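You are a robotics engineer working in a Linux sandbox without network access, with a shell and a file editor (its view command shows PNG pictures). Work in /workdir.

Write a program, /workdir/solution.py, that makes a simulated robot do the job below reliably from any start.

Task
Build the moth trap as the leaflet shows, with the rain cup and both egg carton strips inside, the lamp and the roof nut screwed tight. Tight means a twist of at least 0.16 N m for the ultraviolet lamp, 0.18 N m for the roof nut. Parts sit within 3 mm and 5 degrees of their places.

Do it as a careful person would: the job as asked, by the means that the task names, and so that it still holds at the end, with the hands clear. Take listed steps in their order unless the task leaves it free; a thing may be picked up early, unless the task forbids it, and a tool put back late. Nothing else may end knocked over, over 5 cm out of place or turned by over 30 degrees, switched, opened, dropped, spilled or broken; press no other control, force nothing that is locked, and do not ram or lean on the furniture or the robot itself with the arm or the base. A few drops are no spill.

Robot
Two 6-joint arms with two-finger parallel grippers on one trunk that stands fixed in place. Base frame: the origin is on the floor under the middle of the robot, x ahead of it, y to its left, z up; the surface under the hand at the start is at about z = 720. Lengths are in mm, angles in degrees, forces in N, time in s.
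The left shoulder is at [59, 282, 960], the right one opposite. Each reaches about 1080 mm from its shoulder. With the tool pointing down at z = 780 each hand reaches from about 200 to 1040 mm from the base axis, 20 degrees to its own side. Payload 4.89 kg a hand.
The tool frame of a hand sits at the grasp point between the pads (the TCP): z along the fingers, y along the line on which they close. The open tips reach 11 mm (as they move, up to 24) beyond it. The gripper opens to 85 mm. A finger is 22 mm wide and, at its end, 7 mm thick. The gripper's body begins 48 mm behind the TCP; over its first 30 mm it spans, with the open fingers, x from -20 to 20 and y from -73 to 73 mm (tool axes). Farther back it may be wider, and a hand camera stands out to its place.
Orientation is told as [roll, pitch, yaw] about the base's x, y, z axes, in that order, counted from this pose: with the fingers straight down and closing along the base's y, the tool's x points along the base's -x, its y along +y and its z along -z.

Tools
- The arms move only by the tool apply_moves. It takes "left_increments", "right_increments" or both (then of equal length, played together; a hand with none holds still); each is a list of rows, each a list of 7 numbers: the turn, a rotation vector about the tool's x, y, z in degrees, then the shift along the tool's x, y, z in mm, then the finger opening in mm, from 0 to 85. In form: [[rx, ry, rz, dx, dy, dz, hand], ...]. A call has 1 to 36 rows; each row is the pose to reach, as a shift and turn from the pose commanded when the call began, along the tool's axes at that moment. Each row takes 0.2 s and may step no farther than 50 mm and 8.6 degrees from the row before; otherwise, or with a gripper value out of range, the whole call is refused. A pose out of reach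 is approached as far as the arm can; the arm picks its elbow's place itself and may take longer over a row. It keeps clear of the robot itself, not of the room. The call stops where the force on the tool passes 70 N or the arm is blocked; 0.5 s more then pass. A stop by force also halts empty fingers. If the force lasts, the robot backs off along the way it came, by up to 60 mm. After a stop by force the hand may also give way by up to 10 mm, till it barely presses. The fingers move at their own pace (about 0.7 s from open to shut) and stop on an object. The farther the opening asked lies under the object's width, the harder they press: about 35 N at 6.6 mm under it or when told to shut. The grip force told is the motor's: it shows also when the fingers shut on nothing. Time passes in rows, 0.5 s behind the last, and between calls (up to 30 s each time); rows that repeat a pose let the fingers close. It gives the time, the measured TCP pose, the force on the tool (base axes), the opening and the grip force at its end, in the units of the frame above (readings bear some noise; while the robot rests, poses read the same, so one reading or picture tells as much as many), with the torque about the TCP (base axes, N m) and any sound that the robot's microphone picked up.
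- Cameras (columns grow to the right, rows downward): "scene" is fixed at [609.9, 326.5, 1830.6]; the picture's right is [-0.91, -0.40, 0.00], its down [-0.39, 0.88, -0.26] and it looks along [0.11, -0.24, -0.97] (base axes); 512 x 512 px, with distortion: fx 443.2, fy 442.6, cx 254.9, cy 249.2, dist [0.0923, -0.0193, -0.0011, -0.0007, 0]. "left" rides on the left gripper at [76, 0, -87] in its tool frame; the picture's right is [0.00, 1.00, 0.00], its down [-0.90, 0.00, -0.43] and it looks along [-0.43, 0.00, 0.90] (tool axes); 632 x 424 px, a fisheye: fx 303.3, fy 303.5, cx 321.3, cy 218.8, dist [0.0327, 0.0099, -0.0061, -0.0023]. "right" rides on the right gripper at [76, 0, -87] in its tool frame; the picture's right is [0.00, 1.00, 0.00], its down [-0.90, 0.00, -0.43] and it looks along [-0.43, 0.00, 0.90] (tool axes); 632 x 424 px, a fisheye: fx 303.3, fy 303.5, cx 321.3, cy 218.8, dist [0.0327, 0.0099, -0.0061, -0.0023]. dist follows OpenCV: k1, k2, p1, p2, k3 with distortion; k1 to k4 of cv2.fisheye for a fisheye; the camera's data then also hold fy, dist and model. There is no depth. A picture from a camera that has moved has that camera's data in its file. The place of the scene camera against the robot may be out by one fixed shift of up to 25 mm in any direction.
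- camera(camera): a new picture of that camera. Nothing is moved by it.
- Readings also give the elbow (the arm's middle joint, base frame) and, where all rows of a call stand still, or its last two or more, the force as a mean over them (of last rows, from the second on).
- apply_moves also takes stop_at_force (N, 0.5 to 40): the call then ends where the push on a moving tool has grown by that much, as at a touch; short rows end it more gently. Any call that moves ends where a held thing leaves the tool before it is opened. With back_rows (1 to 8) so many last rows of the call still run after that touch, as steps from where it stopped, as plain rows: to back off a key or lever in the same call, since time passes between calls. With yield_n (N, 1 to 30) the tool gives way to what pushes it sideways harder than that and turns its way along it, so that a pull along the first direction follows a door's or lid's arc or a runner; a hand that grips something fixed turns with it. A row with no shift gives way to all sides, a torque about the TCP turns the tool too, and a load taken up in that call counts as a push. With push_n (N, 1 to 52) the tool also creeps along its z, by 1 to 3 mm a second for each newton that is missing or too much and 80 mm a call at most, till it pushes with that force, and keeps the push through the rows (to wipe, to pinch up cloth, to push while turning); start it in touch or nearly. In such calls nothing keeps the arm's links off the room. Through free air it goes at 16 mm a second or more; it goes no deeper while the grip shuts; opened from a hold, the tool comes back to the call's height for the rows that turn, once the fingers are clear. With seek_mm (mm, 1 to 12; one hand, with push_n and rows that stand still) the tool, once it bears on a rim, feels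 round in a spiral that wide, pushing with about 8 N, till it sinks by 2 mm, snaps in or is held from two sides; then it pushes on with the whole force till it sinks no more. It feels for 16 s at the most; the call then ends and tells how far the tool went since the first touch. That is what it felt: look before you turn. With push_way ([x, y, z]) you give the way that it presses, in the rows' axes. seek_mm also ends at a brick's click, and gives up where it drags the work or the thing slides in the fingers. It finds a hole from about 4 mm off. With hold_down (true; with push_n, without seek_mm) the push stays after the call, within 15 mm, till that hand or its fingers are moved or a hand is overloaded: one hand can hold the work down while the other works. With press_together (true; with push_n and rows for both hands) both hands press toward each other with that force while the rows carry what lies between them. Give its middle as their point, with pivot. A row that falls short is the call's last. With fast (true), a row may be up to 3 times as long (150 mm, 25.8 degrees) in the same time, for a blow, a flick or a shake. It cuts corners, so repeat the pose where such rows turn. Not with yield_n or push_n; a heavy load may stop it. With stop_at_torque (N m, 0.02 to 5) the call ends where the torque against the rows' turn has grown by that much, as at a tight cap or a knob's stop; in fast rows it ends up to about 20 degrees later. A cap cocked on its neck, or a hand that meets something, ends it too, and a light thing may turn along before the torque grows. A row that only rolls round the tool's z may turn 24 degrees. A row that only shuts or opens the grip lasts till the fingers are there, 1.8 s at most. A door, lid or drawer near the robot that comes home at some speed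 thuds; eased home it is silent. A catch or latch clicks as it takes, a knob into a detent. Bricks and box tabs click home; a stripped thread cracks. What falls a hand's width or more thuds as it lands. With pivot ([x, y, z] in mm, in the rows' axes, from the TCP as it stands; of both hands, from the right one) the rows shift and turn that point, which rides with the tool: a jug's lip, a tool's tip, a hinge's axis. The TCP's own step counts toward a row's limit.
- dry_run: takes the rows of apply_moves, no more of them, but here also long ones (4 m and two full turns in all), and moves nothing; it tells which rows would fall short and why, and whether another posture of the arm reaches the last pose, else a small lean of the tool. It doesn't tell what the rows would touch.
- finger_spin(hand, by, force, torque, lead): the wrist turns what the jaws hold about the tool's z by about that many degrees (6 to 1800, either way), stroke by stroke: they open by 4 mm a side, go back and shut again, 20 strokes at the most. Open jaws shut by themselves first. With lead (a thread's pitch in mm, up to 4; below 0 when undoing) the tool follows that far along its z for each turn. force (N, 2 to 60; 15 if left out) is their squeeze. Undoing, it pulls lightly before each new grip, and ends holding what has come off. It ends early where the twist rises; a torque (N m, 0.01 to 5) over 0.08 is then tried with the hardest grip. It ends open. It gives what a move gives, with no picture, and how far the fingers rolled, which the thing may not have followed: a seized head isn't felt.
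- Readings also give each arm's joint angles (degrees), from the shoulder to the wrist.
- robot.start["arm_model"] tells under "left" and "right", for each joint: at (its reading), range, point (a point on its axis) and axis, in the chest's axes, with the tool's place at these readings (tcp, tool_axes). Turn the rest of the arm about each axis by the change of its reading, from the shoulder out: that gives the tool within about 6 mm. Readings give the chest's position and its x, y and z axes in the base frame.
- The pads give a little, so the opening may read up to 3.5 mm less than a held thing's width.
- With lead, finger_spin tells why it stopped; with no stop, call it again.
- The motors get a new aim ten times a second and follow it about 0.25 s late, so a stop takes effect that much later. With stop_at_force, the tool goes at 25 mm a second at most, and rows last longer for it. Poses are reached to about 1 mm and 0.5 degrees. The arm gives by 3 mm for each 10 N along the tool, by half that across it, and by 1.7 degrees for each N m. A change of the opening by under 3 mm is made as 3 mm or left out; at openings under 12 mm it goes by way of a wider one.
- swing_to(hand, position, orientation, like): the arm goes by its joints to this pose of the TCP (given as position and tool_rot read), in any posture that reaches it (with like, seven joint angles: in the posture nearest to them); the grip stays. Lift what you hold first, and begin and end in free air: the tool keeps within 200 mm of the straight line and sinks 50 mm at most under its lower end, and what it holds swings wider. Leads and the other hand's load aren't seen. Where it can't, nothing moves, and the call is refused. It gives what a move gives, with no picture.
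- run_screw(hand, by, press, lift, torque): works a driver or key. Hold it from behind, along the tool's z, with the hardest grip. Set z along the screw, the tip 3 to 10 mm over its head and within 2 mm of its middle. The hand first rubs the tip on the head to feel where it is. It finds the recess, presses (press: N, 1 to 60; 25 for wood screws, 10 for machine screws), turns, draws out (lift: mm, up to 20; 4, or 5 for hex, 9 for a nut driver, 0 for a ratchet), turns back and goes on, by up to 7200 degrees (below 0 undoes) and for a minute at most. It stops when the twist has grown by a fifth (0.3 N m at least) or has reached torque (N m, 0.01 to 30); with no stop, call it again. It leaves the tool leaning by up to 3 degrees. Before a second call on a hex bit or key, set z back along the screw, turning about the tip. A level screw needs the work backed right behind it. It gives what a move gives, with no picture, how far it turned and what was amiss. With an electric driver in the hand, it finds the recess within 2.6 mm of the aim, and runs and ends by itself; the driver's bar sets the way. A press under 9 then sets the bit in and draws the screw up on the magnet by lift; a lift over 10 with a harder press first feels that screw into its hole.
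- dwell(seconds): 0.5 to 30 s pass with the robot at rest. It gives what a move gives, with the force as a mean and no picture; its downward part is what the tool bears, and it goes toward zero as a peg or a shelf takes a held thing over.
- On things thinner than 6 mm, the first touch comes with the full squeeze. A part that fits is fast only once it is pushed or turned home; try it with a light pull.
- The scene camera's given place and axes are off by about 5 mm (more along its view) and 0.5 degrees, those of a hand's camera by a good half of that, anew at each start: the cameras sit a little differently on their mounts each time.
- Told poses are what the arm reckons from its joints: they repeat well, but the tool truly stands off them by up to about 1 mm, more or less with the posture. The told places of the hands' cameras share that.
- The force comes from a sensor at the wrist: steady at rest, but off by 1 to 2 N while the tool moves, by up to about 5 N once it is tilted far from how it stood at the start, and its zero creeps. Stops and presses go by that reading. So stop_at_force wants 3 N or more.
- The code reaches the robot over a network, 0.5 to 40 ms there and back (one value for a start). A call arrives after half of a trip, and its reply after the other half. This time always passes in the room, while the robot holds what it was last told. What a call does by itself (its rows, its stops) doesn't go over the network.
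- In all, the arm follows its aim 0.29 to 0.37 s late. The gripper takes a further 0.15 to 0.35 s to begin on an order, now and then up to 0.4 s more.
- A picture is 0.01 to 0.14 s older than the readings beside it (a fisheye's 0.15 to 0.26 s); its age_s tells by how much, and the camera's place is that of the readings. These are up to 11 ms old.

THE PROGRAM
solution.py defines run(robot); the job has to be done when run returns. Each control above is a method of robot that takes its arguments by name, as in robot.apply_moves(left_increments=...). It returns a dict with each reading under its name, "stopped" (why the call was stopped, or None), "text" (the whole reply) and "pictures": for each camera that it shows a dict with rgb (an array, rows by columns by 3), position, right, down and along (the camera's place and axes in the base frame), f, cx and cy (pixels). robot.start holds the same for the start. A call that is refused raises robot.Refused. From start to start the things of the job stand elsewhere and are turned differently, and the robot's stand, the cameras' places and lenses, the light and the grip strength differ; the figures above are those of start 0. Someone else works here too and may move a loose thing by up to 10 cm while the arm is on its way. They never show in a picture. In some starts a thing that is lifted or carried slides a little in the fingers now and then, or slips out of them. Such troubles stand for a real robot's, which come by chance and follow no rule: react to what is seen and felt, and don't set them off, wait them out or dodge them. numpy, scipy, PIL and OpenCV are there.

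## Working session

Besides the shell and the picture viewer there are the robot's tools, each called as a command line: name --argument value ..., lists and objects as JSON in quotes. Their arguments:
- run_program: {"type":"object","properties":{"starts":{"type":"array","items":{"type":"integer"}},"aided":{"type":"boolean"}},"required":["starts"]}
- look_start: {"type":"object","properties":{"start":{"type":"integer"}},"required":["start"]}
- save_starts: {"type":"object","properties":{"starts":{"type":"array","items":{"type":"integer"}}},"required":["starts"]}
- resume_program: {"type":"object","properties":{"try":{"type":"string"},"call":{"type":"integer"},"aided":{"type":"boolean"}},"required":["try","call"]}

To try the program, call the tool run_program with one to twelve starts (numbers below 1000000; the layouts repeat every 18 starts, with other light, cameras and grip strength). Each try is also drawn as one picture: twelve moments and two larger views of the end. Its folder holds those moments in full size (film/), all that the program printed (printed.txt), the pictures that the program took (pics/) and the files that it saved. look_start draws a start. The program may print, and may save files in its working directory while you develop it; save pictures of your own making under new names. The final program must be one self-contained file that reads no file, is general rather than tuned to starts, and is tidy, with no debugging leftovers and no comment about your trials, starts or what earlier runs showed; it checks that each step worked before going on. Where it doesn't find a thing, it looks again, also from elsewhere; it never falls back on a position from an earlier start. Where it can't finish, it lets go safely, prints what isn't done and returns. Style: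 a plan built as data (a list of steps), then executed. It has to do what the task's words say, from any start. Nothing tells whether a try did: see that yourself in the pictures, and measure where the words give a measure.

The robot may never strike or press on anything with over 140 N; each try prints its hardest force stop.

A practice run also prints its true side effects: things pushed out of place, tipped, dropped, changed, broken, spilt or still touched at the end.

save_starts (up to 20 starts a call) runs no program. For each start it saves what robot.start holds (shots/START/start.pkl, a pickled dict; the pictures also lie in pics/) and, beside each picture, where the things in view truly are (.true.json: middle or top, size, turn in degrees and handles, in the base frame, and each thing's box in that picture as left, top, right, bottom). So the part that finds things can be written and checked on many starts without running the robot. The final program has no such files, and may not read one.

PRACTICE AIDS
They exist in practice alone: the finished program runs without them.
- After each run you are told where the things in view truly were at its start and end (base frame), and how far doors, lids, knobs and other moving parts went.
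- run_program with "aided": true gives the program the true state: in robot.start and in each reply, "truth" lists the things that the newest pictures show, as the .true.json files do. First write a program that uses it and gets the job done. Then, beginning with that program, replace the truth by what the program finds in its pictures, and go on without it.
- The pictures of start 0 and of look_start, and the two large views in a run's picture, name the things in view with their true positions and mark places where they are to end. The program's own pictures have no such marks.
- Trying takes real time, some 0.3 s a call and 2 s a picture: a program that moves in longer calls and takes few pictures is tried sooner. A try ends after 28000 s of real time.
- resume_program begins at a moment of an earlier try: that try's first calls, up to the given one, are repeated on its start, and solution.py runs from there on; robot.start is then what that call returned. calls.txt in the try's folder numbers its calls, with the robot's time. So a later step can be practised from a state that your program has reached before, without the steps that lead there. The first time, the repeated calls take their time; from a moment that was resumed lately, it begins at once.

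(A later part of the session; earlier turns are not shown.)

View /workdir/v/m.png

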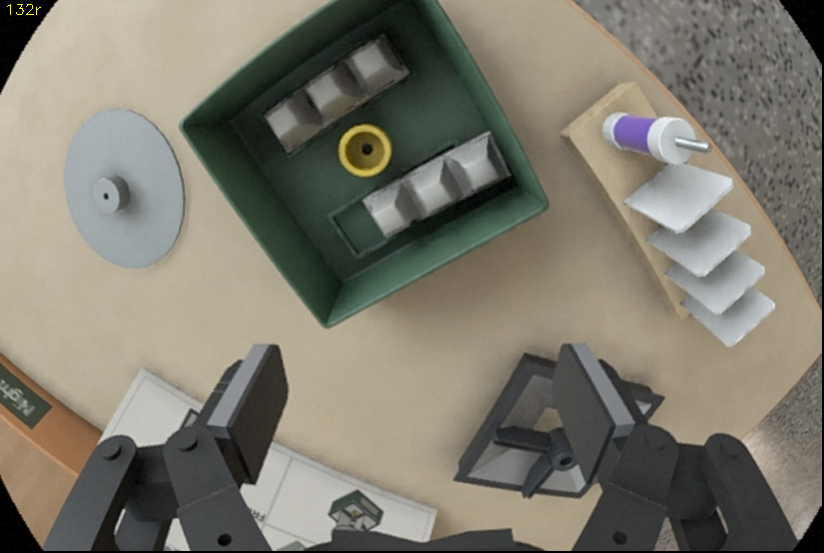

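```bash
cd /workdir && wc -l src/*.py && cat src/p1_geometry.py src/p2_vision.py
```

```text
  390 src/p1_geometry.py
  321 src/p2_vision.py
  116 src/p3_hand.py
  204 src/p4_bench.py
  152 src/p5_handling.py
  195 src/p6_job.py
   51 src/p7_plan.py
 1429 total
"""Builds the moth trap of the leaflet with two arms and their hand cameras.

The parts are found by colour and measured by fitting their edges in the pictures.  The
job is a list of steps (see make_plan); each step is checked, and tried again if it failed.
Lengths are in mm, angles in degrees, forces in N; poses are 4 x 4 matrices in the base frame.
"""
import math
from dataclasses import dataclass, field
from typing import Callable, Optional

import cv2
import numpy as np
from scipy.ndimage import gaussian_filter1d
from scipy.spatial.transform import Rotation


class Trouble(Exception):
    """Something did not go as it should; the step may be tried again."""


# ---------------------------------------------------------------- poses

TOOL_DOWN = np.diag([-1.0, 1.0, -1.0, 1.0])


def shift(x=0.0, y=0.0, z=0.0):
    pose = np.eye(4)
    pose[:3, 3] = x, y, z
    return pose


def turn(x=0.0, y=0.0, z=0.0):
    """The turn by a rotation vector."""
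    pose = np.eye(4)
    pose[:3, :3] = Rotation.from_rotvec([x, y, z], degrees=True).as_matrix()
    return pose


def nudge(six):
    return shift(*six[:3]) @ turn(*six[3:])


def six_of(pose):
    return np.r_[pose[:3, 3], Rotation.from_matrix(pose[:3, :3]).as_rotvec(degrees=True)]


def inverse(pose):
    back = np.eye(4)
    back[:3, :3] = pose[:3, :3].T
    back[:3, 3] = -pose[:3, :3].T @ pose[:3, 3]
    return back


def carried(pose, points):
    return points @ pose[:3, :3].T + pose[:3, 3]


def upright(x, y, z, yaw):
    return shift(x, y, z) @ turn(z=yaw)


def tool_pose(x, y, z, yaw, lean=0.0):
    """Fingers down and the camera looking towards yaw; lean tips the fingers that way too."""
    return upright(x, y, z, yaw) @ turn(y=-lean) @ TOOL_DOWN


def yaw_of(pose):
    """Heading of a part's x axis or of a tool, read from the y axis."""
    return math.degrees(math.atan2(-pose[0, 1], pose[1, 1]))


def tilt_of(pose):
    return math.degrees(math.acos(min(1.0, abs(pose[2, 2]))))


def wrap(angle, period=360.0):
    return (angle + period / 2) % period - period / 2


def apart(a, b):
    """Level distance between two poses."""
    return math.hypot(*(a[:2, 3] - b[:2, 3]))


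# ---------------------------------------------------------------- shapes of the parts

# An edge sample is a row: point, tangent, outward direction, cue.  A cue tells how the
# inside differs from the outside, as weights on log RGB of which any one may hold.
ANY, DARK, GREY, GREEN, YELLOW, RED, PURPLE = range(7)
_LIGHT, _COOL = np.full(3, 0.2), np.array([-1.0, 0.0, 1.0])
CUES = np.array([[_LIGHT, -_LIGHT, _COOL / 2, -_COOL / 2],
                 [-_LIGHT * 2] * 4,
                 [_COOL, _COOL, _LIGHT, _LIGHT],
                 [[-1, 1, 0]] * 4,
                 [[0.5, 0.5, -1]] * 4,
                 [[1, -1, 0]] * 4,
                 [[0, -1, 1]] * 4])


def segment(a, b, outward, cue, spacing=3.5):
    a, b = np.array(a, float), np.array(b, float)
    length = np.linalg.norm(b - a)
    count = max(2, round(length / spacing))
    along = (np.arange(count)[:, None] + 0.5) / count
    return np.c_[a + along * (b - a), np.tile(np.r_[(b - a) / length, outward, cue], (count, 1))]


def circle(radius, z, cue):
    angle = np.linspace(0, 2 * np.pi, int(14 + 1.3 * radius), endpoint=False)
    c, s, zero = np.cos(angle), np.sin(angle), 0 * angle
    return np.c_[radius * c, radius * s, zero + z, -s, c, zero, c, s, zero, zero + cue]


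def drum_sides(radius, z0, z1, eye, cue):
    """The two straight outlines of an upright cylinder."""
    distance = math.hypot(eye[0], eye[1])
    if distance < 1.6 * radius:
        return np.zeros((0, 10))
    middle, half = math.atan2(eye[1], eye[0]), math.acos(radius / distance)
    normals = [np.array([math.cos(a), math.sin(a), 0]) for a in (middle - half, middle + half)]
    return np.vstack([segment(radius * n + [0, 0, z0], radius * n + [0, 0, z1], n, cue, 2.5) for n in normals])


def drum_outline(radius, z0, z1, eye, cue):
    """The whole outline of an upright cylinder."""
    top, foot = circle(radius, z1, cue), circle(radius, z0, cue)
    facing = top[:, 6:8] @ eye[:2] > radius
    return np.vstack([top[facing != (eye[2] > z1)], foot[facing != (eye[2] < z0)],
                      drum_sides(radius, z0 + 1, z1 - 1, eye, cue) if z1 - z0 > 5 else top[:0]])


def block_outline(box, eye, cue, trim, foot=True):
    """The outline of a box (x0, x1, y0, y1, z0, z1), without the last bit at the corners."""
    span = np.reshape(box, (3, 2)).astype(float)
    facing = np.c_[eye < span[:, 0], eye > span[:, 1]]
    edges = [np.zeros((0, 10))]
    for axis, u, v in ((0, 1, 2), (1, 0, 2), (2, 0, 1)):
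        for i, j in ((0, 0), (0, 1), (1, 0), (1, 1)):
            if facing[u, i] == facing[v, j] or span[axis, 1] - span[axis, 0] < 3 * trim:
                continue
            if v == 2 and j == 0 and not foot:
                continue
            ends, outward = np.zeros((2, 3)), np.zeros(3)
            ends[:, axis], ends[:, u], ends[:, v] = span[axis] + [trim, -trim], span[u, i], span[v, j]
            outward[u], outward[v] = 2 * i - 1, 2 * j - 1
            edges.append(segment(*ends, outward, cue))
    return np.vstack(edges)


def repeated(edges_of, eye, angles):
    """The edges of one sector of a part, turned to each of the angles."""
    out = []
    for angle in angles:
        spin = turn(z=angle)[:3, :3]
        edges = np.vstack(edges_of(spin.T @ eye))
        out.append(np.c_[(edges[:, :9].reshape(-1, 3) @ spin.T).reshape(-1, 9), edges[:, 9]])
    return np.vstack(out)


def tub_edges(eye):
    return block_outline((-89.6, 89.6, -89.6, 89.6, 0, 74), eye, GREEN, 7)


def fence_edges(eye):
    def half(_):
        long_sides = [segment((s * 16, y, 8), (s * 52, y, 8), (0, 1, 0), ANY) for s in (-1, 1) for y in (29.5, 70.5)]
        return long_sides + [segment((s * 57.5, 35, 8), (s * 57.5, 65, 8), (s, 0, 0), ANY) for s in (-1, 1)]
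    return repeated(half, eye, (0, 180))


def lid_edges(eye):
    def quarter(e):
        edges = []
        for s in (-1, 1):
            edges.append(segment((78.7, s * 9, 30.3), (78.7, s * 75, 30.3), (-1, 0, 0), DARK, 4.5))
            if e[0] < 88:
                edges.append(segment((91, s * 9, 30.3), (91, s * 87, 30.3), (1, 0, 0), DARK, 6))
            if s * e[1] < 5:
                edges.append(segment((32, s * 5.4, 45), (70, s * 5.4, 45), (0, s, 0), DARK))
            elif s * e[1] > 9:
                edges.append(segment((32, s * 5.4, 21.3), (55, s * 5.4, 21.3), (0, s, 0), DARK))
        return edges
    hub = circle(16, 56, DARK)
    return np.vstack([repeated(quarter, eye, (0, 90, 180, 270)), hub[hub[:, 6:8] @ eye[:2] < 16],
                      circle(6.9, 56, DARK)])


def strip_edges(eye):
    def half(e):
        edges = [segment((-50, 17.8, 10.3), (50, 17.8, 10.3), (0, 1, 0), ANY, 5)] if e[1] > 18 else [np.zeros((0, 10))]
        for x in (-36, 0, 36):
            if e[1] < 8:
                edges.append(segment((x - 7, 8.5, 38.5), (x + 7, 8.5, 38.5), (0, 1, 1), ANY, 2))
            if e[0] < x + 28:
                edges.append(segment((x + 8.8, -7, 38.5), (x + 8.8, 7, 38.5), (1, 0, 1), ANY, 2.5))
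            for s in (-1, 1):
                if e[1] > 15 and s * x <= 0:
                    top, neck, foot = [(x + s * u, v, z) for u, v, z in ((9, 8.8, 37), (11.5, 11.5, 24.4), (16.8, 16.7, 10.3))]
                    edges += [segment(top, neck, (s, 0, 0), ANY), segment(neck, foot, (s, 0, 0), ANY)]
        return edges
    return np.vstack([block_outline((-55, 55, -17.8, 17.8, 0, 10.3), eye, GREY, 3.5), repeated(half, eye, (0, 180))])


def cup_edges(eye):
    return np.vstack([drum_outline(17.9, 18, 34, eye, YELLOW), circle(14, 34, DARK), drum_sides(11.9, 2, 15, eye, YELLOW)])


def nut_edges(eye):
    return np.vstack([drum_outline(13.8, 6, 16, eye, RED), circle(3.2, 16, DARK)])


def roof_edges(eye):
    return np.vstack([drum_outline(80, 0, 3, eye, GREY), circle(17, 20, ANY), drum_sides(17, 6, 18, eye, ANY),
                      circle(3.2, 20, DARK)])


def lamp_edges(eye):
    return np.vstack([drum_sides(12.2, 30, 76, eye, PURPLE), circle(13.9, 92, ANY), circle(13.9, 78.5, ANY),
                      drum_sides(13.9, 80, 91, eye, ANY), circle(12.2, 27.7, ANY), drum_sides(13.9, 14, 26, eye, ANY),
                      drum_sides(2.8, 96, 119, eye, ANY)])


def vane_edges(eye):
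    return block_outline((-28.5, 28.5, -1.55, 1.55, 0, 96), eye, GREY, 4, foot=False)


def row_edges(eye):
    """The four vanes as they stand in their rack."""
    return np.vstack([vane_edges(eye - [0, y, 0]) + np.r_[0, y, np.zeros(8)] for y in RACK_SLOTS])


def pad_edges(_):
    """The pads of the open gripper, in the tool frame."""
    edges = []
    for s in (-1, 1):
        edges += [segment((-10.7, s * 42.55, -20), (-10.7, s * 42.55, 2), (-1, 0, 0), DARK, 1.8),
                  segment((-7, s * 42.55, 10.08), (8, s * 42.55, 10.08), (0, 0, 1), DARK, 1.4),
                  segment((11, s * 43, 6.85), (11, s * 48, 6.85), (0, 0, 1), ANY, 0.6),
                  segment((11, s * 49.17, -3), (11, s * 49.17, 5.5), (0, s, 0), ANY, 1.2),
                  segment((11, s * 44.13, -25), (11, s * 44.13, 5), (0, -s, 0), ANY, 2.6),
                  segment((11, s * 44.3, -27.12), (11, s * 48.3, -27.12), (0, 0, -1), ANY, 0.7)]
    return np.vstack(edges)


@dataclass
class Grip:
    """How a kind of part is held."""
    width: float                # of the part between the pads
    opening: float              # of the fingers before and after
    squeeze: float              # how far under the width they are sent
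    tips: float                 # height of the finger tips on the part
    yaws: tuple = tuple(range(0, 360, 15))
    offsets: tuple = (0,)       # of the fingers from the part's middle, along the line on which they close


@dataclass(eq=False)
class Shape:
    """A kind of part.  Its frame lies in the middle of its foot, with z up."""
    name: str
    edges: Optional[Callable]
    solids: list                # boxes (x0, x1, y0, y1, z0, z1) and cylinders (radius, z0, z1)
    half: tuple = (0, 0)        # half its length and width; one number: its radius
    height: float = 0
    period: float = 0           # the turn after which it looks the same; 0: round
    colour: str = 'grey'
    levels: tuple = ()          # heights at which that colour fills its outline
    stands: float = 0           # how far over the table its foot is at first
    grip: Optional[Grip] = None


def mirrored(*boxes):
    return [b for x0, x1, y0, y1, z0, z1 in boxes for b in (
        (x0, x1, y0, y1, z0, z1), (-x1, -x0, y0, y1, z0, z1), (y0, y1, x0, x1, z0, z1), (y0, y1, -x1, -x0, z0, z1))]


TUB = Shape('tub', tub_edges, mirrored((86, 89, -89, 89, 0, 73.5)), (90, 90), 74, 90, 'green', (4, 72), 0,
            Grip(4, 26, 4, 46, (0, 90, 180, 270), (-88, 88)))
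LID = Shape('funnel lid', lid_edges,
            [(15.6, 21, 55.6), (-84, 84, -84, 84, 12, 13)] + mirrored((20, 85, -5, 5, 22, 44.6), (80, 90.4, -90.4, 90.4, 27.5, 29.8)),
            (91, 91), 56, 90, 'grey', (28,), 0, Grip(32, 52, 8, 46, (0, 90, 180, 270)))
STRIP = Shape('egg carton strip', strip_edges,
              [(-54, 54, -17, 17, 0.5, 7.5)] + [(x - w, x + w, -w, w, 0, z) for x in (-36, 0, 36) for w, z in ((7.8, 38), (10.5, 24), (12, 14))],
              (55, 18), 40, 180, 'grey', (8,), 0, Grip(22.3, 26, 22.3, 30, (90, 270)))
CUP = Shape('rain cup', cup_edges, [(17.3, 18.5, 33.5)], (18,), 34, 0, 'yellow', (20, 33), 0, Grip(36, 54, 3, 16))
NUT = Shape('roof nut', nut_edges, [(13.3, 6.5, 15.5)], (14,), 16, 0, 'red', (7, 15), 0, Grip(28, 46, 8, 4.5))
ROOF = Shape('rain roof', roof_edges, [(79.4, 0.3, 2.6), (16.5, 2, 19.6)], (80,), 20, 0, 'grey', (2,), 0,
             Grip(34, 54, 7, 5))
LAMP = Shape('ultraviolet lamp', lamp_edges, [(13.4, 12.5, 27.3), (11.7, 27, 79), (13.4, 79, 91.6), (2.3, 91, 122)],
             (14,), 122, 0, 'purple', (36, 62), 12, Grip(28, 46, 8, 70))
VANE = Shape('vane', vane_edges, [(-28, 28, -1.2, 1.2, 0, 95.5)], (28.5, 1.5), 96, 180, 'grey', (26, 88), 6,
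             Grip(3, 22, 3, 66, (0, 180)))
RACK_SLOTS, RACK_SOCKET = (-36, 6, 48, 90), -88       # where the vanes and the lamp stand along the rack
RACK = Shape('vane rack', None, [(-35, 35, -109, 109, 0, 23)], (36, 110), 24)
ROW = Shape('row of vanes', row_edges, [(-28, 28, y - 1.2, y + 1.2, 0, 95.5) for y in RACK_SLOTS])
FENCES = Shape('fences', fence_edges, TUB.solids)
PADS = Shape('finger pads', pad_edges, [])


@dataclass(eq=False)
class Part:
    shape: Shape
    pose: np.ndarray
    fitted: bool = False        # it sits in its place in the trap

    @property
    def top(self):
        return self.pose[2, 3] + self.shape.height


def level_distance(half, points):
    """How far points lie outside a rectangle or circle about the origin; below 0 inside."""
    if len(half) == 1:
        return np.hypot(points[..., 0], points[..., 1]) - half[0]
    beyond = np.abs(points[..., :2]) - half
    return np.linalg.norm(np.maximum(beyond, 0), axis=-1) + np.minimum(beyond.max(-1), 0)


def lattice(*spans, spacing):
    axes = [np.linspace(low, high, 1 + math.ceil((high - low) / spacing)) for low, high in spans]
    return np.stack(np.meshgrid(*axes, indexing='ij'), -1).reshape(-1, len(spans))


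def footprint(shape, pose):
    """Points that cover the patch of table under a part."""
    length, width = shape.half[0], shape.half[-1]
    points = lattice((-length, length), (-width, width), (0, 0), spacing=12)
    if len(shape.half) == 1:
        points *= (length / np.maximum(np.linalg.norm(points, axis=1), length))[:, None]
    return carried(pose, points)


def room_around(points, parts):
    """The least level distance by which points that come down from above miss these parts."""
    room = 100.0
    for part in parts:
        local = carried(inverse(part.pose), points)
        for solid in part.shape.solids:
            low = local[local[:, 2] < solid[-1] + 4]
            if len(low):
                span = np.reshape(solid[:4], (2, 2)) if len(solid) == 6 else np.array([[-solid[0], solid[0]]])
                room = min(room, level_distance(np.diff(span)[:, 0] / 2, low[:, :2] - span.mean(1)).min())
    return room


def tip_reach(gap):
    """How far the finger tips reach beyond the TCP at this opening."""
    sine = 0.649 - (85 - gap) / 114.3
    return 10.5 + 57.15 * (math.sqrt(1 - sine * sine) - 0.761)


def gripper_solids(gap):
    half, tip = gap / 2, tip_reach(gap)
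    solids = [(-22, 22, -78, 78, -120, -45)]
    for x, inner, outer, z0, z1 in ((12, half - 1, half + 13, tip - 40, tip + 1), (20, half - 6, 78, -60, tip - 36)):
        solids += [(-x, x, inner, outer, z0, z1), (-x, x, -outer, -inner, z0, z1)]
    return solids


def gripper_points(gap):
    """Points on the undersides of fingers, knuckles, body and camera, in the tool frame."""
< truncated lines 370-438 >
...told[:3, :3] = Rotation.from_matrix(np.c_[picture['right'], picture['down'], picture['along']]).as_matrix()
        lens.mounts.append(inverse(tool) @ told)
        self.tool = tool @ nudge(six_of(inverse(tool) @ told @ inverse(lens.mount)) / 2)
        self.told = self.tool @ lens.mount
        self.held = None            # the part that the hand held, as it was then
        self._classes = None

    @property
    def pose(self):
        return self.told @ nudge(self.lens.error)

    def pixels(self, local):
        """Where points, given in the camera's frame, lie in the picture."""
        radius = np.hypot(local[:, 0], local[:, 1]) + 1e-12
        angle = np.arctan2(radius, local[:, 2])
        bent = angle * np.polyval(np.r_[self.dist[::-1], 1], np.minimum(angle, 1.3) ** 2)
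        return local[:, :2] * (bent / radius)[:, None] * self.focal + self.centre

    def project(self, points):
        return self.pixels(carried(inverse(self.pose), points))

    def shows(self, points, gripper=True):
        """Which points lie in the picture, clear of the gripper and its load."""
        uv = self.project(points)
        inside = (uv > 6).all(1) & (uv < np.array(self.rgb.shape[1::-1]) - 7).all(1)
        inside &= np.linalg.norm((uv - self.centre) / self.focal, axis=1) < 1.05
        if gripper:
            inside &= ~hidden(self.pose[:3, 3], points, self.tool, gripper_solids(self.gap))
        if self.held:
            inside &= ~hidden(self.pose[:3, 3], points, self.held.pose, self.held.shape.solids)
        return inside

    def tones(self):
        """Warmth and greenness of each pixel."""
        log = np.log(cv2.GaussianBlur(self.rgb, (0, 0), 1.0) + 4)
        return np.dstack([log[..., 0] - log[..., 2], log[..., 1] - (log[..., 0] + log[..., 2]) / 2])

    def colour(self, name):
        """A mask of the pixels that have this colour, judged against the table's."""
        if self._classes is None:
            warm, green = np.moveaxis(self.tones() - self.lens.table_colour, 2, 0)
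            self._classes = {
                'wood': (np.abs(warm) < 0.14) & (np.abs(green) < 0.06),
                'grey': (warm < -0.11) & (np.abs(green + 0.03) < 0.08),
                'green': (warm < -0.1) & (green > 0.07),
                'yellow': (warm > 0.3) & (green > 0.1),
                'red': (warm > 0.1) & (green < -0.16),
                'purple': (warm < -0.2) & (green < -0.16)}
        return self._classes[name].astype(np.float32)

    def from_above(self, z, area, colour):
        """Two maps of the level z (rows along x, columns along y): what is in view, and what has the colour."""
        step = 4 * CELL
        x, y = np.arange(area[0] + step / 2, area[1], step), np.arange(area[2] + step / 2, area[3], step)
        points = np.c_[np.repeat(x, len(y)), np.tile(y, len(x)), np.full(len(x) * len(y), z)]
        coarse = np.c_[self.project(points), self.shows(points)].reshape(len(x), len(y), 3).astype(np.float32)
        u, v, seen = cv2.split(cv2.resize(coarse, None, fx=4, fy=4, interpolation=cv2.INTER_LINEAR))
        seen = (seen > 0.9).astype(np.float32)
        return seen, seen * cv2.remap(self.colour(colour), u, v, cv2.INTER_LINEAR)

    def edges_near(self, edges, pose, span):
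        """For each edge sample: the best picture edge within span pixels, its normal and its strength."""
        points = carried(pose, edges[:, :3])
        uv = self.project(points)
        tangent = self.project(points + 0.1 * edges[:, 3:6] @ pose[:3, :3].T) - uv
        tangent /= np.linalg.norm(tangent, axis=1, keepdims=True) + 1e-12
        normal = np.c_[-tangent[:, 1], tangent[:, 0]]
        outward = self.project(points + 0.1 * edges[:, 6:9] @ pose[:3, :3].T) - uv
        normal *= np.where((outward * normal).sum(1) < 0, -1, 1)[:, None]
        steps = np.arange(-span - 3, span + 3.01, 0.5)
        profile = 0
        for side in (-1.5, -0.5, 0.5, 1.5):
            at = (uv[:, None] + steps[None, :, None] * normal[:, None] + side * tangent[:, None]).astype(np.float32)
            profile = profile + cv2.remap(self.rgb, at[..., 0], at[..., 1], cv2.INTER_LINEAR) / 4
        slope = np.linalg.norm(gaussian_filter1d(profile, 1.4, axis=1, order=1), axis=2)
        log_slope = gaussian_filter1d(np.log(profile + 12), 1.4, axis=1, order=1)
        strength = np.einsum('nsc,nkc->nsk', -log_slope, CUES[edges[:, 9].astype(int)]).max(2)
        peak = (slope >= np.roll(slope, 1, 1)) & (slope >= np.roll(slope, -1, 1)) & (np.abs(steps) <= span)
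        strength = np.where(peak, strength, 0)
        rows = np.arange(len(edges))
        best = (np.sqrt(np.maximum(strength, 0)) * np.exp(-0.7 * (steps / span) ** 2)).argmax(1).clip(1, len(steps) - 2)
        before, top, after = slope[rows, best - 1], slope[rows, best], slope[rows, best + 1]
        offset = steps[best] + (0.25 * (before - after) / np.minimum(before - 2 * top + after, -1e-6)).clip(-0.3, 0.3)
        return uv + offset[:, None] * normal, normal, strength[rows, best]


@dataclass
class Match:
    """The edge samples of one part that were paired with edges in one picture."""
    view: View
    points: np.ndarray
    found: np.ndarray
    normals: np.ndarray
    expected: int

    def misses(self, pose):
        """Pixels by which the samples miss their edges, for this pose of the part in the camera's frame."""
        return ((self.view.pixels(carried(pose, self.points)) - self.found) * self.normals).sum(1)

    def slopes(self, pose_at):
        """Misses, and how they change with the six numbers that pose_at takes."""
        base = self.misses(pose_at(np.zeros(6)))
        return base, np.stack([(self.misses(pose_at(0.01 * e)) - base) / 0.01 for e in np.eye(6)], 1)


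def match(view, shape, pose, span, others=()):
    """Pairs the edges of a part, as far as they are in view, with those in the picture."""
    eye = view.pose[:3, 3]
    edges = shape.edges(carried(inverse(pose), eye))
    points = carried(pose, edges[:, :3])
    seen = view.shows(points, shape is not PADS) & ~hidden(eye, points, pose, shape.solids)
    for other in others:
        if seen.any():
            seen &= ~hidden(eye, points, other.pose, other.shape.solids)
    edges = edges[seen]
    if not len(edges):
        return Match(view, edges[:, :3], edges[:, :2], edges[:, :2], 0)
    found, normals, strength = view.edges_near(edges, pose, span)
    clear = strength > 0.006
    return Match(view, edges[clear, :3], found[clear], normals[clear], len(edges))


def robust_step(misses, slopes, scale, prior, offset, trust=1.0):
    """One Gauss-Newton step that discounts outliers."""
    step = np.zeros(len(prior))
    for _ in range(6):
        weight = trust / (1 + ((misses + slopes @ step) / scale) ** 2) ** 2
        information = slopes.T @ (slopes * weight[:, None]) + np.diag(prior ** -2.0)
        step = -np.linalg.solve(information, slopes.T @ (weight * misses) + offset / prior ** 2)
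    return step


@dataclass
class Fit:
    pose: np.ndarray
    expected: int               # edge samples in view
    count: int                  # those of them that were found where they belong

    @property
    def support(self):
        return self.count / max(1, self.expected)

    @property
    def good(self):
        return self.support > 0.55 and self.count >= 16

    @property
    def score(self):
        return self.support * math.sqrt(self.count)


def fit(views, shape, guess, freedom=STANDING, span=8, others=()):
    """The pose near the guess at which the part's edges lie on those in the pictures."""
    offset = np.zeros(6)
    for width in [w for w in (24, 16, 12, 8, 8, 5, 5, 3.5) if w <= span] + [2.5, 2.5]:
        matches = [match(view, shape, guess @ nudge(offset), width, others) for view in views]
        terms = [m.slopes(lambda d, m=m: inverse(m.view.pose) @ guess @ nudge(offset + d)) for m in matches]
        misses, slopes = np.concatenate([t[0] for t in terms]), np.vstack([t[1] for t in terms])
        step = robust_step(misses, slopes, width / 2, freedom, offset)
        offset = offset + step
    return Fit(guess @ nudge(offset), sum(m.expected for m in matches), int((np.abs(misses + slopes @ step) < 1.0).sum()))


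def outline_mask(shape, yaw, margin, size):
    """The part's outline from above, widened by a margin, on a map of size by size pixels."""
    x, y = (np.indices((size, size)) - size // 2) * CELL
    return (level_distance(shape.half, np.dstack([x, y]) @ turn(z=yaw)[:2, :2]) <= margin).astype(np.float32)


def candidates(views, shape, z, area, count, others):
    """Upright poses with the foot at z where the colours suggest such a part, best first."""
    x, y = np.arange(area[0] + CELL / 2, area[1], CELL), np.arange(area[2] + CELL / 2, area[3], CELL)
    weights, filled = 0, 0
    for view in views:
        seen, coloured = np.min([view.from_above(z + level, area, shape.colour) for level in shape.levels], axis=0)
        eye = view.pose[:3, 3]
        weight = ((1 + ((x[:, None] - eye[0]) ** 2 + (y - eye[1]) ** 2) / (eye[2] - z) ** 2) ** -2).astype(np.float32)
        weights, filled = weights + weight * seen, filled + weight * coloured
    filled = filled / np.maximum(weights, 1e-9)
    empty = (weights > 0) - filled
    size = 2 * int((np.linalg.norm(shape.half) + 24) / CELL) + 1
    yaws = np.arange(0, shape.period, 6.0) if shape.period else [0.0]
    scores = []
    for yaw in yaws:
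        core = outline_mask(shape, yaw, 1.0, size)
        ring = outline_mask(shape, yaw, 18, size) - outline_mask(shape, yaw, 6, size)
        inside, around = [cv2.filter2D(m, -1, k / k.sum(), borderType=cv2.BORDER_CONSTANT)
                          for m, k in ((filled, core), (empty, ring))]
        scores.append(inside * around ** 3)
    best, which = np.max(scores, 0), np.argmax(scores, 0)
    for other in others:
        if not other.fitted:
            best[np.hypot(x[:, None] - other.pose[0, 3], y - other.pose[1, 3]) < max(other.shape.half[-1], 16) + 6] = 0
    poses = []
    while len(poses) < count and best.max() > 0.06:
        i, j = np.unravel_index(best.argmax(), best.shape)
        poses.append(upright(x[i], y[j], z, yaws[which[i, j]]))
        best[np.hypot(x[:, None] - x[i], y - y[j]) < max(22, 0.8 * max(shape.half))] = 0
    return poses


def share_in_view(view, shape, pose):
    return view.shows(carried(pose, shape.edges(carried(inverse(pose), view.pose[:3, 3]))[:, :3])).mean()


def best_views(views, shape, pose, count):
    """Those views that show the part whole and from near."""
    return sorted(views, key=lambda v: -share_in_view(v, shape, pose) ** 2 / np.linalg.norm((v.pose - pose)[:3, 3]))[:count]


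def detect(views, shape, z, area=FIELD, count=1, others=()):
    """Fits of up to count such parts that stand with their feet at z, best first."""
    fits = []
    for guess in candidates(views, shape, z, area, 2 * count + 2, others):
        chosen = best_views(views, shape, guess, 3)
        tries = [fit(chosen, shape, guess @ shift(*offset), STANDING, 8, others) for offset in ((0, 0), (-7, 0), (7, 0), (0, -7), (0, 7))]
        found = max(tries, key=lambda f: f.support)
        if found.good and apart(found.pose, guess) < 18 and max(share_in_view(v, shape, guess) for v in chosen) > 0.6:
            fits.append(found)
    kept = []
    for found in sorted(fits, key=lambda f: -f.score):
        if all(apart(found.pose, k.pose) > 25 for k in kept):
            kept.append(found)
    return kept[:count]


def learn_table_colour(views):
    """The commonest warm tone at the table's level is the table's."""
    x, y = np.meshgrid(np.arange(620, 1050, 8.0), np.arange(-450, 550, 8.0))
    points = np.c_[x.ravel(), y.ravel(), np.full(x.size, TABLE_GUESS)]
    tones = []
    for view in views:
        u, v = view.project(points)[view.shows(points)].round().astype(int).T
        tones.append(view.tones()[v, u])
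    tones = np.vstack(tones)
    tone = np.median(tones[tones[:, 0] > np.percentile(tones[:, 0], 35)], axis=0)
    views[0].lens.table_colour = np.median(tones[np.abs(tones[:, 0] - tone[0]) < 0.06], axis=0)


def find_pads(views):
    """A first measure of how one hand's camera sits, from where it shows the open finger pads."""
    lens, prior = views[0].lens, MOUNTING * [1, 1, 1, 0.1, 0.1, 0.1]
    tries = []
    for start in ((0, 0, 0), (0, -4, 0), (0, 4, 0), (-4, 0, 0), (4, 0, 0), (0, 0, -6), (0, 0, 6)):
        lens.error = np.r_[start, 0, 0, 0].astype(float)
        for width in (16, 12, 8, 5, 3.5, 2.5):
            terms = [match(view, PADS, view.tool, width).slopes(
                lambda d, view=view: inverse(view.told @ nudge(lens.error + d)) @ view.tool) for view in views]
            misses, slopes = np.concatenate([t[0] for t in terms]), np.vstack([t[1] for t in terms])
            lens.error = lens.error + robust_step(misses, slopes, width / 2, prior, lens.error)
        tries.append(((np.abs(misses) < 0.7).sum(), lens.error))
    lens.error = max(tries, key=lambda t: t[0])[1]


def calibrate(views, parts, table):
    """Works out how one hand's camera sits, from its finger pads and from parts that it saw from
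    several sides.  Gives the height of the table."""
    lens = views[0].lens
    feet = [upright(*p.pose[:2, 3], table + p.shape.stands, yaw_of(p.pose)) for p in parts]
    prior = np.r_[MOUNTING, np.tile(POSTURE, len(views)), np.tile(STANDING, len(parts)), 3]
    state = np.zeros(len(prior))
    blocks = state[:-1].reshape(-1, 6)      # the camera, each view's posture, each part; then the table
    blocks[0] = lens.error
    for width in (5, 3.5, 2.5, 2, 2):
        rows = []
        for i, view in enumerate(views, 1):
            pads = match(view, PADS, view.tool, width)
            miss, slope = pads.slopes(lambda d: inverse(view.told @ nudge(blocks[0] + d)) @ view.tool)
            rows.append(np.c_[miss, np.ones(len(miss)), slope, np.zeros((len(miss), len(state) - 6))])
            for j, (part, foot) in enumerate(zip(parts, feet), 1 + len(views)):
                def seen(camera=0.0, posture=0.0, place=0.0):
                    eye = view.tool @ nudge(blocks[i] + posture) @ inverse(view.tool) @ view.told @ nudge(blocks[0] + camera)
                    return inverse(eye) @ shift(z=state[-1]) @ foot @ nudge(blocks[j] + place)
                pairs = match(view, part.shape, view.pose @ seen(), width, [p for p in parts if p is not part])
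                if len(pairs.points) >= 12:
                    slope = np.zeros((len(pairs.points), len(blocks), 6))
                    for k, name in ((0, 'camera'), (i, 'posture'), (j, 'place')):
                        miss, slope[:, k] = pairs.slopes(lambda d: seen(**{name: d}))
                    rows.append(np.c_[miss, np.full(len(miss), 0.3), slope.reshape(len(miss), -1), slope[:, j, 2]])
        rows = np.vstack(rows)
        state += robust_step(rows[:, 0], rows[:, 2:], width / 2, prior, state, rows[:, 1])
        lens.error = blocks[0].copy()
    return table + state[-1]
```

```bash
cd /workdir && cat src/p3_hand.py src/p4_bench.py
```

```text
# ---------------------------------------------------------------- moving

MOST_STRETCH, MOST_ROLL = 808, 165  # what is asked at most of an arm's two long links, and of its wrist
MOST_ROWS = 36


class Hand:
    """One arm with its gripper and camera."""

    def __init__(self, robot, side):
        self.robot, self.side = robot, side
        self.sign = 1 if side == 'left' else -1
        self.shoulder = np.array([60.0, 420.0 * self.sign, 960.0])     # on the axis of its first joint
        self.lens = Lens()
        self.load = None            # the part that it holds
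        self.grasp = None           # that part's pose in the tool frame
        self.grasp_seen = None      # and the pose that its edges show there
        self.dropped = None         # a part that it lost and that has not been looked for
        self.opening = 85.0         # the opening last asked for
        self.read(robot.start)

    def read(self, reply):
        roll, pitch, yaw = reply[self.side + '_tool_rot']
        self.pose = upright(*reply[self.side + '_position'], yaw) @ turn(y=pitch) @ turn(x=roll) @ TOOL_DOWN
        self.gap = reply[self.side + '_finger_gap']
        self.grip_force = reply[self.side + '_finger_force']
        self.force = np.array(reply[self.side + '_force'])
        self.torque = np.array(reply[self.side + '_torque'])
        self.stopped = reply.get('stopped')
        if self.load:
            self.load.pose = self.pose @ self.grasp

    def call(self, control, **arguments):
        try:
            reply = getattr(self.robot, control)(**arguments)
        except self.robot.Refused as refusal:
            raise Trouble(f'the robot refused {control}: {refusal}') from refusal
        self.read(reply)
        if self.load and (self.grip_force < 4 or self.gap < 0.4 * self.load.shape.grip.width):
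            self.dropped, self.load = self.load, None
            raise Trouble(f'the {self.dropped.shape.name} slipped out of the fingers')
        return reply

    def posture(self, pose):
        """How far the arm is stretched and the wrist is rolled at this pose of the tool."""
        along = pose[:3, 2]
        wrist = pose[:3, 3] - 242 * along - self.shoulder
        heading = math.atan2(wrist[1], wrist[0]) + self.sign * math.asin(min(1, 138 / math.hypot(*wrist[:2])))
        sideways = np.array([-math.sin(heading), math.cos(heading), 0])
        ahead = np.cross(along, sideways)
        ahead /= np.linalg.norm(ahead)
        roll = math.atan2(np.cross(ahead, pose[:3, 0]) @ along, -ahead @ pose[:3, 0])
        return np.linalg.norm(wrist + 138 * self.sign * sideways - 100 * ahead), math.degrees(roll)

    def reaches(self, pose, spare=0):
        stretch, roll = self.posture(pose)
        return stretch <= MOST_STRETCH - spare and abs(roll) <= MOST_ROLL - spare

    def drawn_in(self, pose):
        """The pose, shifted level towards the shoulder as far as the arm needs."""
        way = (self.shoulder - pose[:3, 3]) * [1, 1, 0]
        for _ in range(100):
            if self.posture(pose)[0] <= MOST_STRETCH:
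                break
            pose = shift(*(4 * way / np.linalg.norm(way))) @ pose
        return pose

    def path(self, target, step):
        """Poses on the straight way to the target, turning the way round that the wrist allows."""
        start = self.pose
        swing = yaw_of(target) - yaw_of(start)
        swing += 360 * round((self.posture(target)[1] - self.posture(start)[1] - swing) / 360)
        lean, way = six_of(inverse(start) @ turn(z=-swing) @ target)[3:], target[:3, 3] - start[:3, 3]
        count = max(1, math.ceil(np.linalg.norm(way) / step), math.ceil((abs(swing) + np.linalg.norm(lean)) / 8))
        poses = []
        for share in np.arange(1, count + 1) / count:
            poses.append(turn(z=share * swing) @ start @ turn(*(share * lean)))
            poses[-1][:3, 3] = start[:3, 3] + share * way
        return poses

    def play(self, poses, **options):
        """Runs through the poses in one call."""
        steps = [six_of(inverse(self.pose) @ pose) for pose in poses]
        rows = [[*map(float, step[3:]), *map(float, step[:3]), float(self.opening)] for step in steps]
        return self.call('apply_moves', **{self.side + '_increments': rows}, **options)

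    def move(self, target, step=45.0, **options):
        """Goes straight to the target; tells whether it went all the way."""
        for _ in range(8):
            poses = self.path(target, step)
            self.play((poses + [target])[:MOST_ROWS], **options)
            if self.stopped or len(poses) < MOST_ROWS:
                break
        return not self.stopped

    def go(self, target, step=45.0, **options):
        """Goes straight to the target, which must lie in free air."""
        for _ in range(2):
            if not self.move(target, step, **options):
                raise Trouble(f'the {self.side} arm was stopped: {self.stopped}')
            if np.linalg.norm((self.pose - target)[:3, 3]) < 4:
                return
        raise Trouble(f'the {self.side} arm fell short of its aim')

    def rise(self, height, step=30.0):
        self.go(self.drawn_in(shift(z=height) @ self.pose), step)

    def set_opening(self, opening):
        self.opening = opening
        self.play([self.pose] * 2)

    def look(self):
        picture = self.robot.camera(camera=self.side)['pictures'][self.side]
        return View(picture, self.lens, self.pose, self.gap)


# ---------------------------------------------------------------- the bench and what stands on it

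KIT = ((TUB, 1), (LID, 1), (ROOF, 1), (CUP, 1), (NUT, 1), (LAMP, 1), (STRIP, 2))
# Places to look from, for the left hand (mirrored for the right): x, y, z, yaw, lean.
SURVEY = ((680, 340, 1020, 0, 2), (790, 330, 1000, 85, -8), (790, 330, 1000, -85, 0), (700, 70, 1000, 0, 0))
LOOKOUTS = ((870, 150, 980, -20, 8), (900, 420, 980, 0, 8), (640, 480, 1000, 10, -12), (620, 200, 1000, -15, -12),
            (760, 0, 1000, -60, -5), (820, 520, 1000, 70, -5))


def standing(pose, z):
    """The pose, set upright with its foot at z."""
    return upright(pose[0, 3], pose[1, 3], z, yaw_of(pose))


class Bench:
    """The two hands, and what is known about the parts on the table."""

    def __init__(self, robot):
        self.hands = [Hand(robot, 'left'), Hand(robot, 'right')]
        self.parts = []
        self.table = TABLE_GUESS
        self.table_room = None      # map: how far each spot of the table is from its edge or from foreign things

    def loose(self, shape):
        return [part for part in self.parts if part.shape is shape and not part.fitted]

    def fitted(self, shape):
        return [part for part in self.parts if part.shape is shape and part.fitted]

    def besides(self, *parts):
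        """The other parts, without those in the hands."""
        return [part for part in self.parts if part not in parts and all(part is not hand.load for hand in self.hands)]

    def travel(self, hand, target):
        """Takes the hand to the target, high enough to clear what stands near its way."""
        for other in self.hands:
            home = tool_pose(480, 500 * other.sign, 1020, 0)
            if other is not hand and other.sign * (other.pose[1, 3] - target[1, 3]) < 480 and apart(other.pose, home) > 20:
                self.cruise(other, home)
        self.cruise(hand, target)

    def clear_level(self, hand, way):
        """How high the tool must be at these places for it and its load to clear what stands there."""
        zones = [(140, -40), (80, tip_reach(hand.gap))]
        if hand.load:
            zones.append((np.linalg.norm(hand.load.shape.half) + 14, hand.pose[2, 3] - hand.load.pose[2, 3]))
        level = self.table
        for part in self.besides():
            distance = level_distance(part.shape.half, carried(inverse(part.pose), way)).min()
            level = max([level] + [part.top + hang + 18 for radius, hang in zones if distance < radius])
        return level

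    def cruise(self, hand, target):
        way = np.linspace(hand.pose[:3, 3], target[:3, 3], 40)
        level = max(way[0, 2], way[-1, 2], self.clear_level(hand, way))
        if level > way[0, 2] + 4:
            hand.rise(level - way[0, 2], 45)
        if level > way[-1, 2] + 4:
            hand.go(hand.drawn_in(shift(z=level - way[-1, 2]) @ target))
        hand.go(target)

    def look_from(self, hand, place):
        x, y, z, yaw, lean = place
        self.travel(hand, hand.drawn_in(tool_pose(x, y * hand.sign, z, yaw * hand.sign, lean)))
        return hand.look()

    def spot(self, views, shape, count=1, area=FIELD):
        """Adds up to count parts of this kind that the views show standing on the table."""
        z = self.table + shape.stands
        fits = detect(views, shape, z, area, count, self.parts)
        self.parts += [Part(shape, standing(found.pose, z)) for found in fits]
        return len(fits)

    def spot_rack(self, views, lamp):
        """Adds the rack and its vanes, which stand in a row beside the lamp."""
        z = self.table + VANE.stands
        guesses = [upright(*lamp.pose[:2, 3], z, yaw) @ shift(y=-RACK_SOCKET) for yaw in range(0, 360, 4)]
        found = max((fit(best_views(views, ROW, guess, 2), ROW, guess, STANDING, 5, [lamp]) for guess in guesses),
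                    key=lambda f: f.support * f.score)
        if found.good and apart(found.pose @ shift(y=RACK_SOCKET), lamp.pose) < 8:
            self.parts += [Part(VANE, standing(found.pose, z) @ shift(y=y)) for y in RACK_SLOTS]
            self.parts.append(Part(RACK, standing(found.pose, self.table)))

    def spot_kit(self, views):
        """Adds what the views show of the parts that are still missing; tells whether all are known."""
        for shape, count in KIT:
            if len(self.loose(shape)) < count:
                self.spot(views, shape, count - len(self.loose(shape)))
        if self.loose(LAMP) and not self.loose(RACK):
            self.spot_rack(views, self.loose(LAMP)[0])
        return bool(self.loose(RACK)) and all(len(self.loose(shape)) == count for shape, count in KIT)

    def survey(self):
        """Looks over the table, finds the parts and works out how the cameras sit."""
        views = {hand: [self.look_from(hand, place) for place in SURVEY] for hand in self.hands}
        for own in views.values():
            learn_table_colour(own)
            find_pads(own)
        every = [view for own in views.values() for view in own]
        self.spot_kit(every)
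        marks = [part for part in self.parts if part.shape in (TUB, LID, ROOF, CUP, NUT, LAMP)]
        self.table = np.mean([calibrate(own, marks, self.table) for own in views.values()])
        for part in self.parts:
            part.pose = standing(part.pose, self.table + part.shape.stands)
        for place, hand in [(place, hand) for place in LOOKOUTS for hand in self.hands]:
            if self.spot_kit(every):
                break
            every.append(self.look_from(hand, place))
        self.map_table(every)

    def map_table(self, views):
        wood = np.max([view.from_above(self.table, FIELD, 'wood')[1] for view in views], axis=0) > 0.5
        cells = np.dstack([*(np.indices(wood.shape) + 0.5) * CELL, np.zeros(wood.shape)]) + [FIELD[0], FIELD[2], 0]
        for part in self.parts:
            wood |= level_distance(part.shape.half, carried(inverse(part.pose), cells)) < 30
        wood = cv2.morphologyEx(wood.astype(np.uint8), cv2.MORPH_CLOSE, np.ones((3, 3), np.uint8))
        self.table_room = cv2.distanceTransform(wood, cv2.DIST_L2, 5) * CELL

    def on_table(self, points):
        """The least distance of the points from the table's edge."""
        cells = ((points[:, :2] - [FIELD[0], FIELD[2]]) / CELL).astype(int).clip(0, np.array(self.table_room.shape) - 1)
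        return self.table_room[cells[:, 0], cells[:, 1]].min()

    def find(self, shape):
        """A loose part of this kind; if none is known, it is looked for from one place after another."""
        views = []
        for place, hand in [(place, hand) for place in LOOKOUTS + SURVEY for hand in self.hands]:
            if self.loose(shape):
                break
            views.append(self.look_from(hand, place))
            self.spot(views, shape)
        if not self.loose(shape):
            raise Trouble(f'the {shape.name} was not found')
        return self.loose(shape)[0]

    def search(self, hand, part):
        """Looks for a part that is not where it was, round the place where it was last seen."""
        self.parts.remove(part)
        x, y = part.pose[:2, 3]
        views, hand.opening = [], 85
        for swing in (0, 70, -70):
            tool = tool_pose(x, y, self.table + 230, math.degrees(math.atan2(y - hand.shoulder[1], x)) + swing)
            views.append(self.look_down_on(hand, part, tool))
            if self.spot(views, part.shape, 1, (x - 240, x + 240, y - 240, y + 240)):
                return
        raise Trouble(f'the {part.shape.name} was not found again')

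    def shift_part(self, part, pose):
        """Notes a new pose for a part; what is fitted to it goes along."""
        change = pose @ inverse(part.pose)
        for moved in [p for p in self.parts if p.fitted] if part.fitted else [part]:
            moved.pose = change @ moved.pose

    def look(self, hand):
        """Takes a picture, and measures in it whether the hand's load has slid."""
        view = hand.look()
        if hand.load and hand.load.shape is not VANE:       # a vane is seen edge on
            seen = view.tool @ hand.grasp_seen
            fits = [fit([view], hand.load.shape, shift(z=-drop) @ seen, SLID, 3.5, self.besides()) for drop in range(0, 16, 2)]
            found = max(fits, key=lambda f: f.score)
            drop = seen[2, 3] - found.pose[2, 3]
            if drop > 1.5 and found.good and (found.score > 1.1 * fits[0].score or seen[2, 3] - fits[0].pose[2, 3] > 1.5):
                slide = inverse(view.tool) @ shift(z=-drop) @ view.tool
                hand.grasp, hand.grasp_seen = slide @ hand.grasp, slide @ hand.grasp_seen
        if hand.load:
            hand.load.pose = hand.pose @ hand.grasp
            view.held = Part(hand.load.shape, hand.load.pose)
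        return view

    def look_down_on(self, hand, part, tool, aside=0.0):
        """Looks at a part with the hand turned and as high as at this pose, but with the camera
        over the part's middle, or so far beside it, as nearly as the arm can."""
        way = (part.pose - tool @ hand.lens.mount)[:3, 3] * [1, 1, 0]
        sideways = tool[:3, 1] * math.copysign(aside, tool[:3, 1] @ (hand.shoulder - tool[:3, 3]))
        tool = hand.drawn_in(shift(*(way + sideways)) @ tool)
        self.travel(hand, hand.drawn_in(shift(z=max(0, self.clear_level(hand, tool[None, :3, 3]) - tool[2, 3])) @ tool))
        return self.look(hand)

    def refine(self, views, part):
        """Measures a part closely from two sides; tells whether it stands where it was last seen."""
        others = self.besides(part)
        near = fit(views[-1:], part.shape, part.pose, UPRIGHT, 5, others)
        if near.expected > 40 and near.support < 0.45:
            return False
        found = fit(views, part.shape, part.pose, UPRIGHT, 3.5, others)
        if found.good:
            self.shift_part(part, standing(found.pose, found.pose[2, 3]))
        return found.good

    def follow(self, view, part):
        """Measures a part that someone may have moved; tells how far it is from where it was last seen."""
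        before, others = part.pose, self.besides(part)
        fits = [fit([view], part.shape, before, UPRIGHT, 8, others)]
        if fits[0].support < 0.75:
            x, y, z = before[:3, 3]
            fits += detect([view], part.shape, z, (x - 240, x + 240, y - 240, y + 240), 1, others)
        found = max(fits, key=lambda f: f.support)
        if not found.good:
            raise Trouble(f'the {part.shape.name} is not where it was')
        yaw = yaw_of(before) + wrap(yaw_of(found.pose) - yaw_of(before), part.shape.period or 360)
        self.shift_part(part, upright(*found.pose[:2, 3], before[2, 3], yaw))
        return apart(before, part.pose)
```

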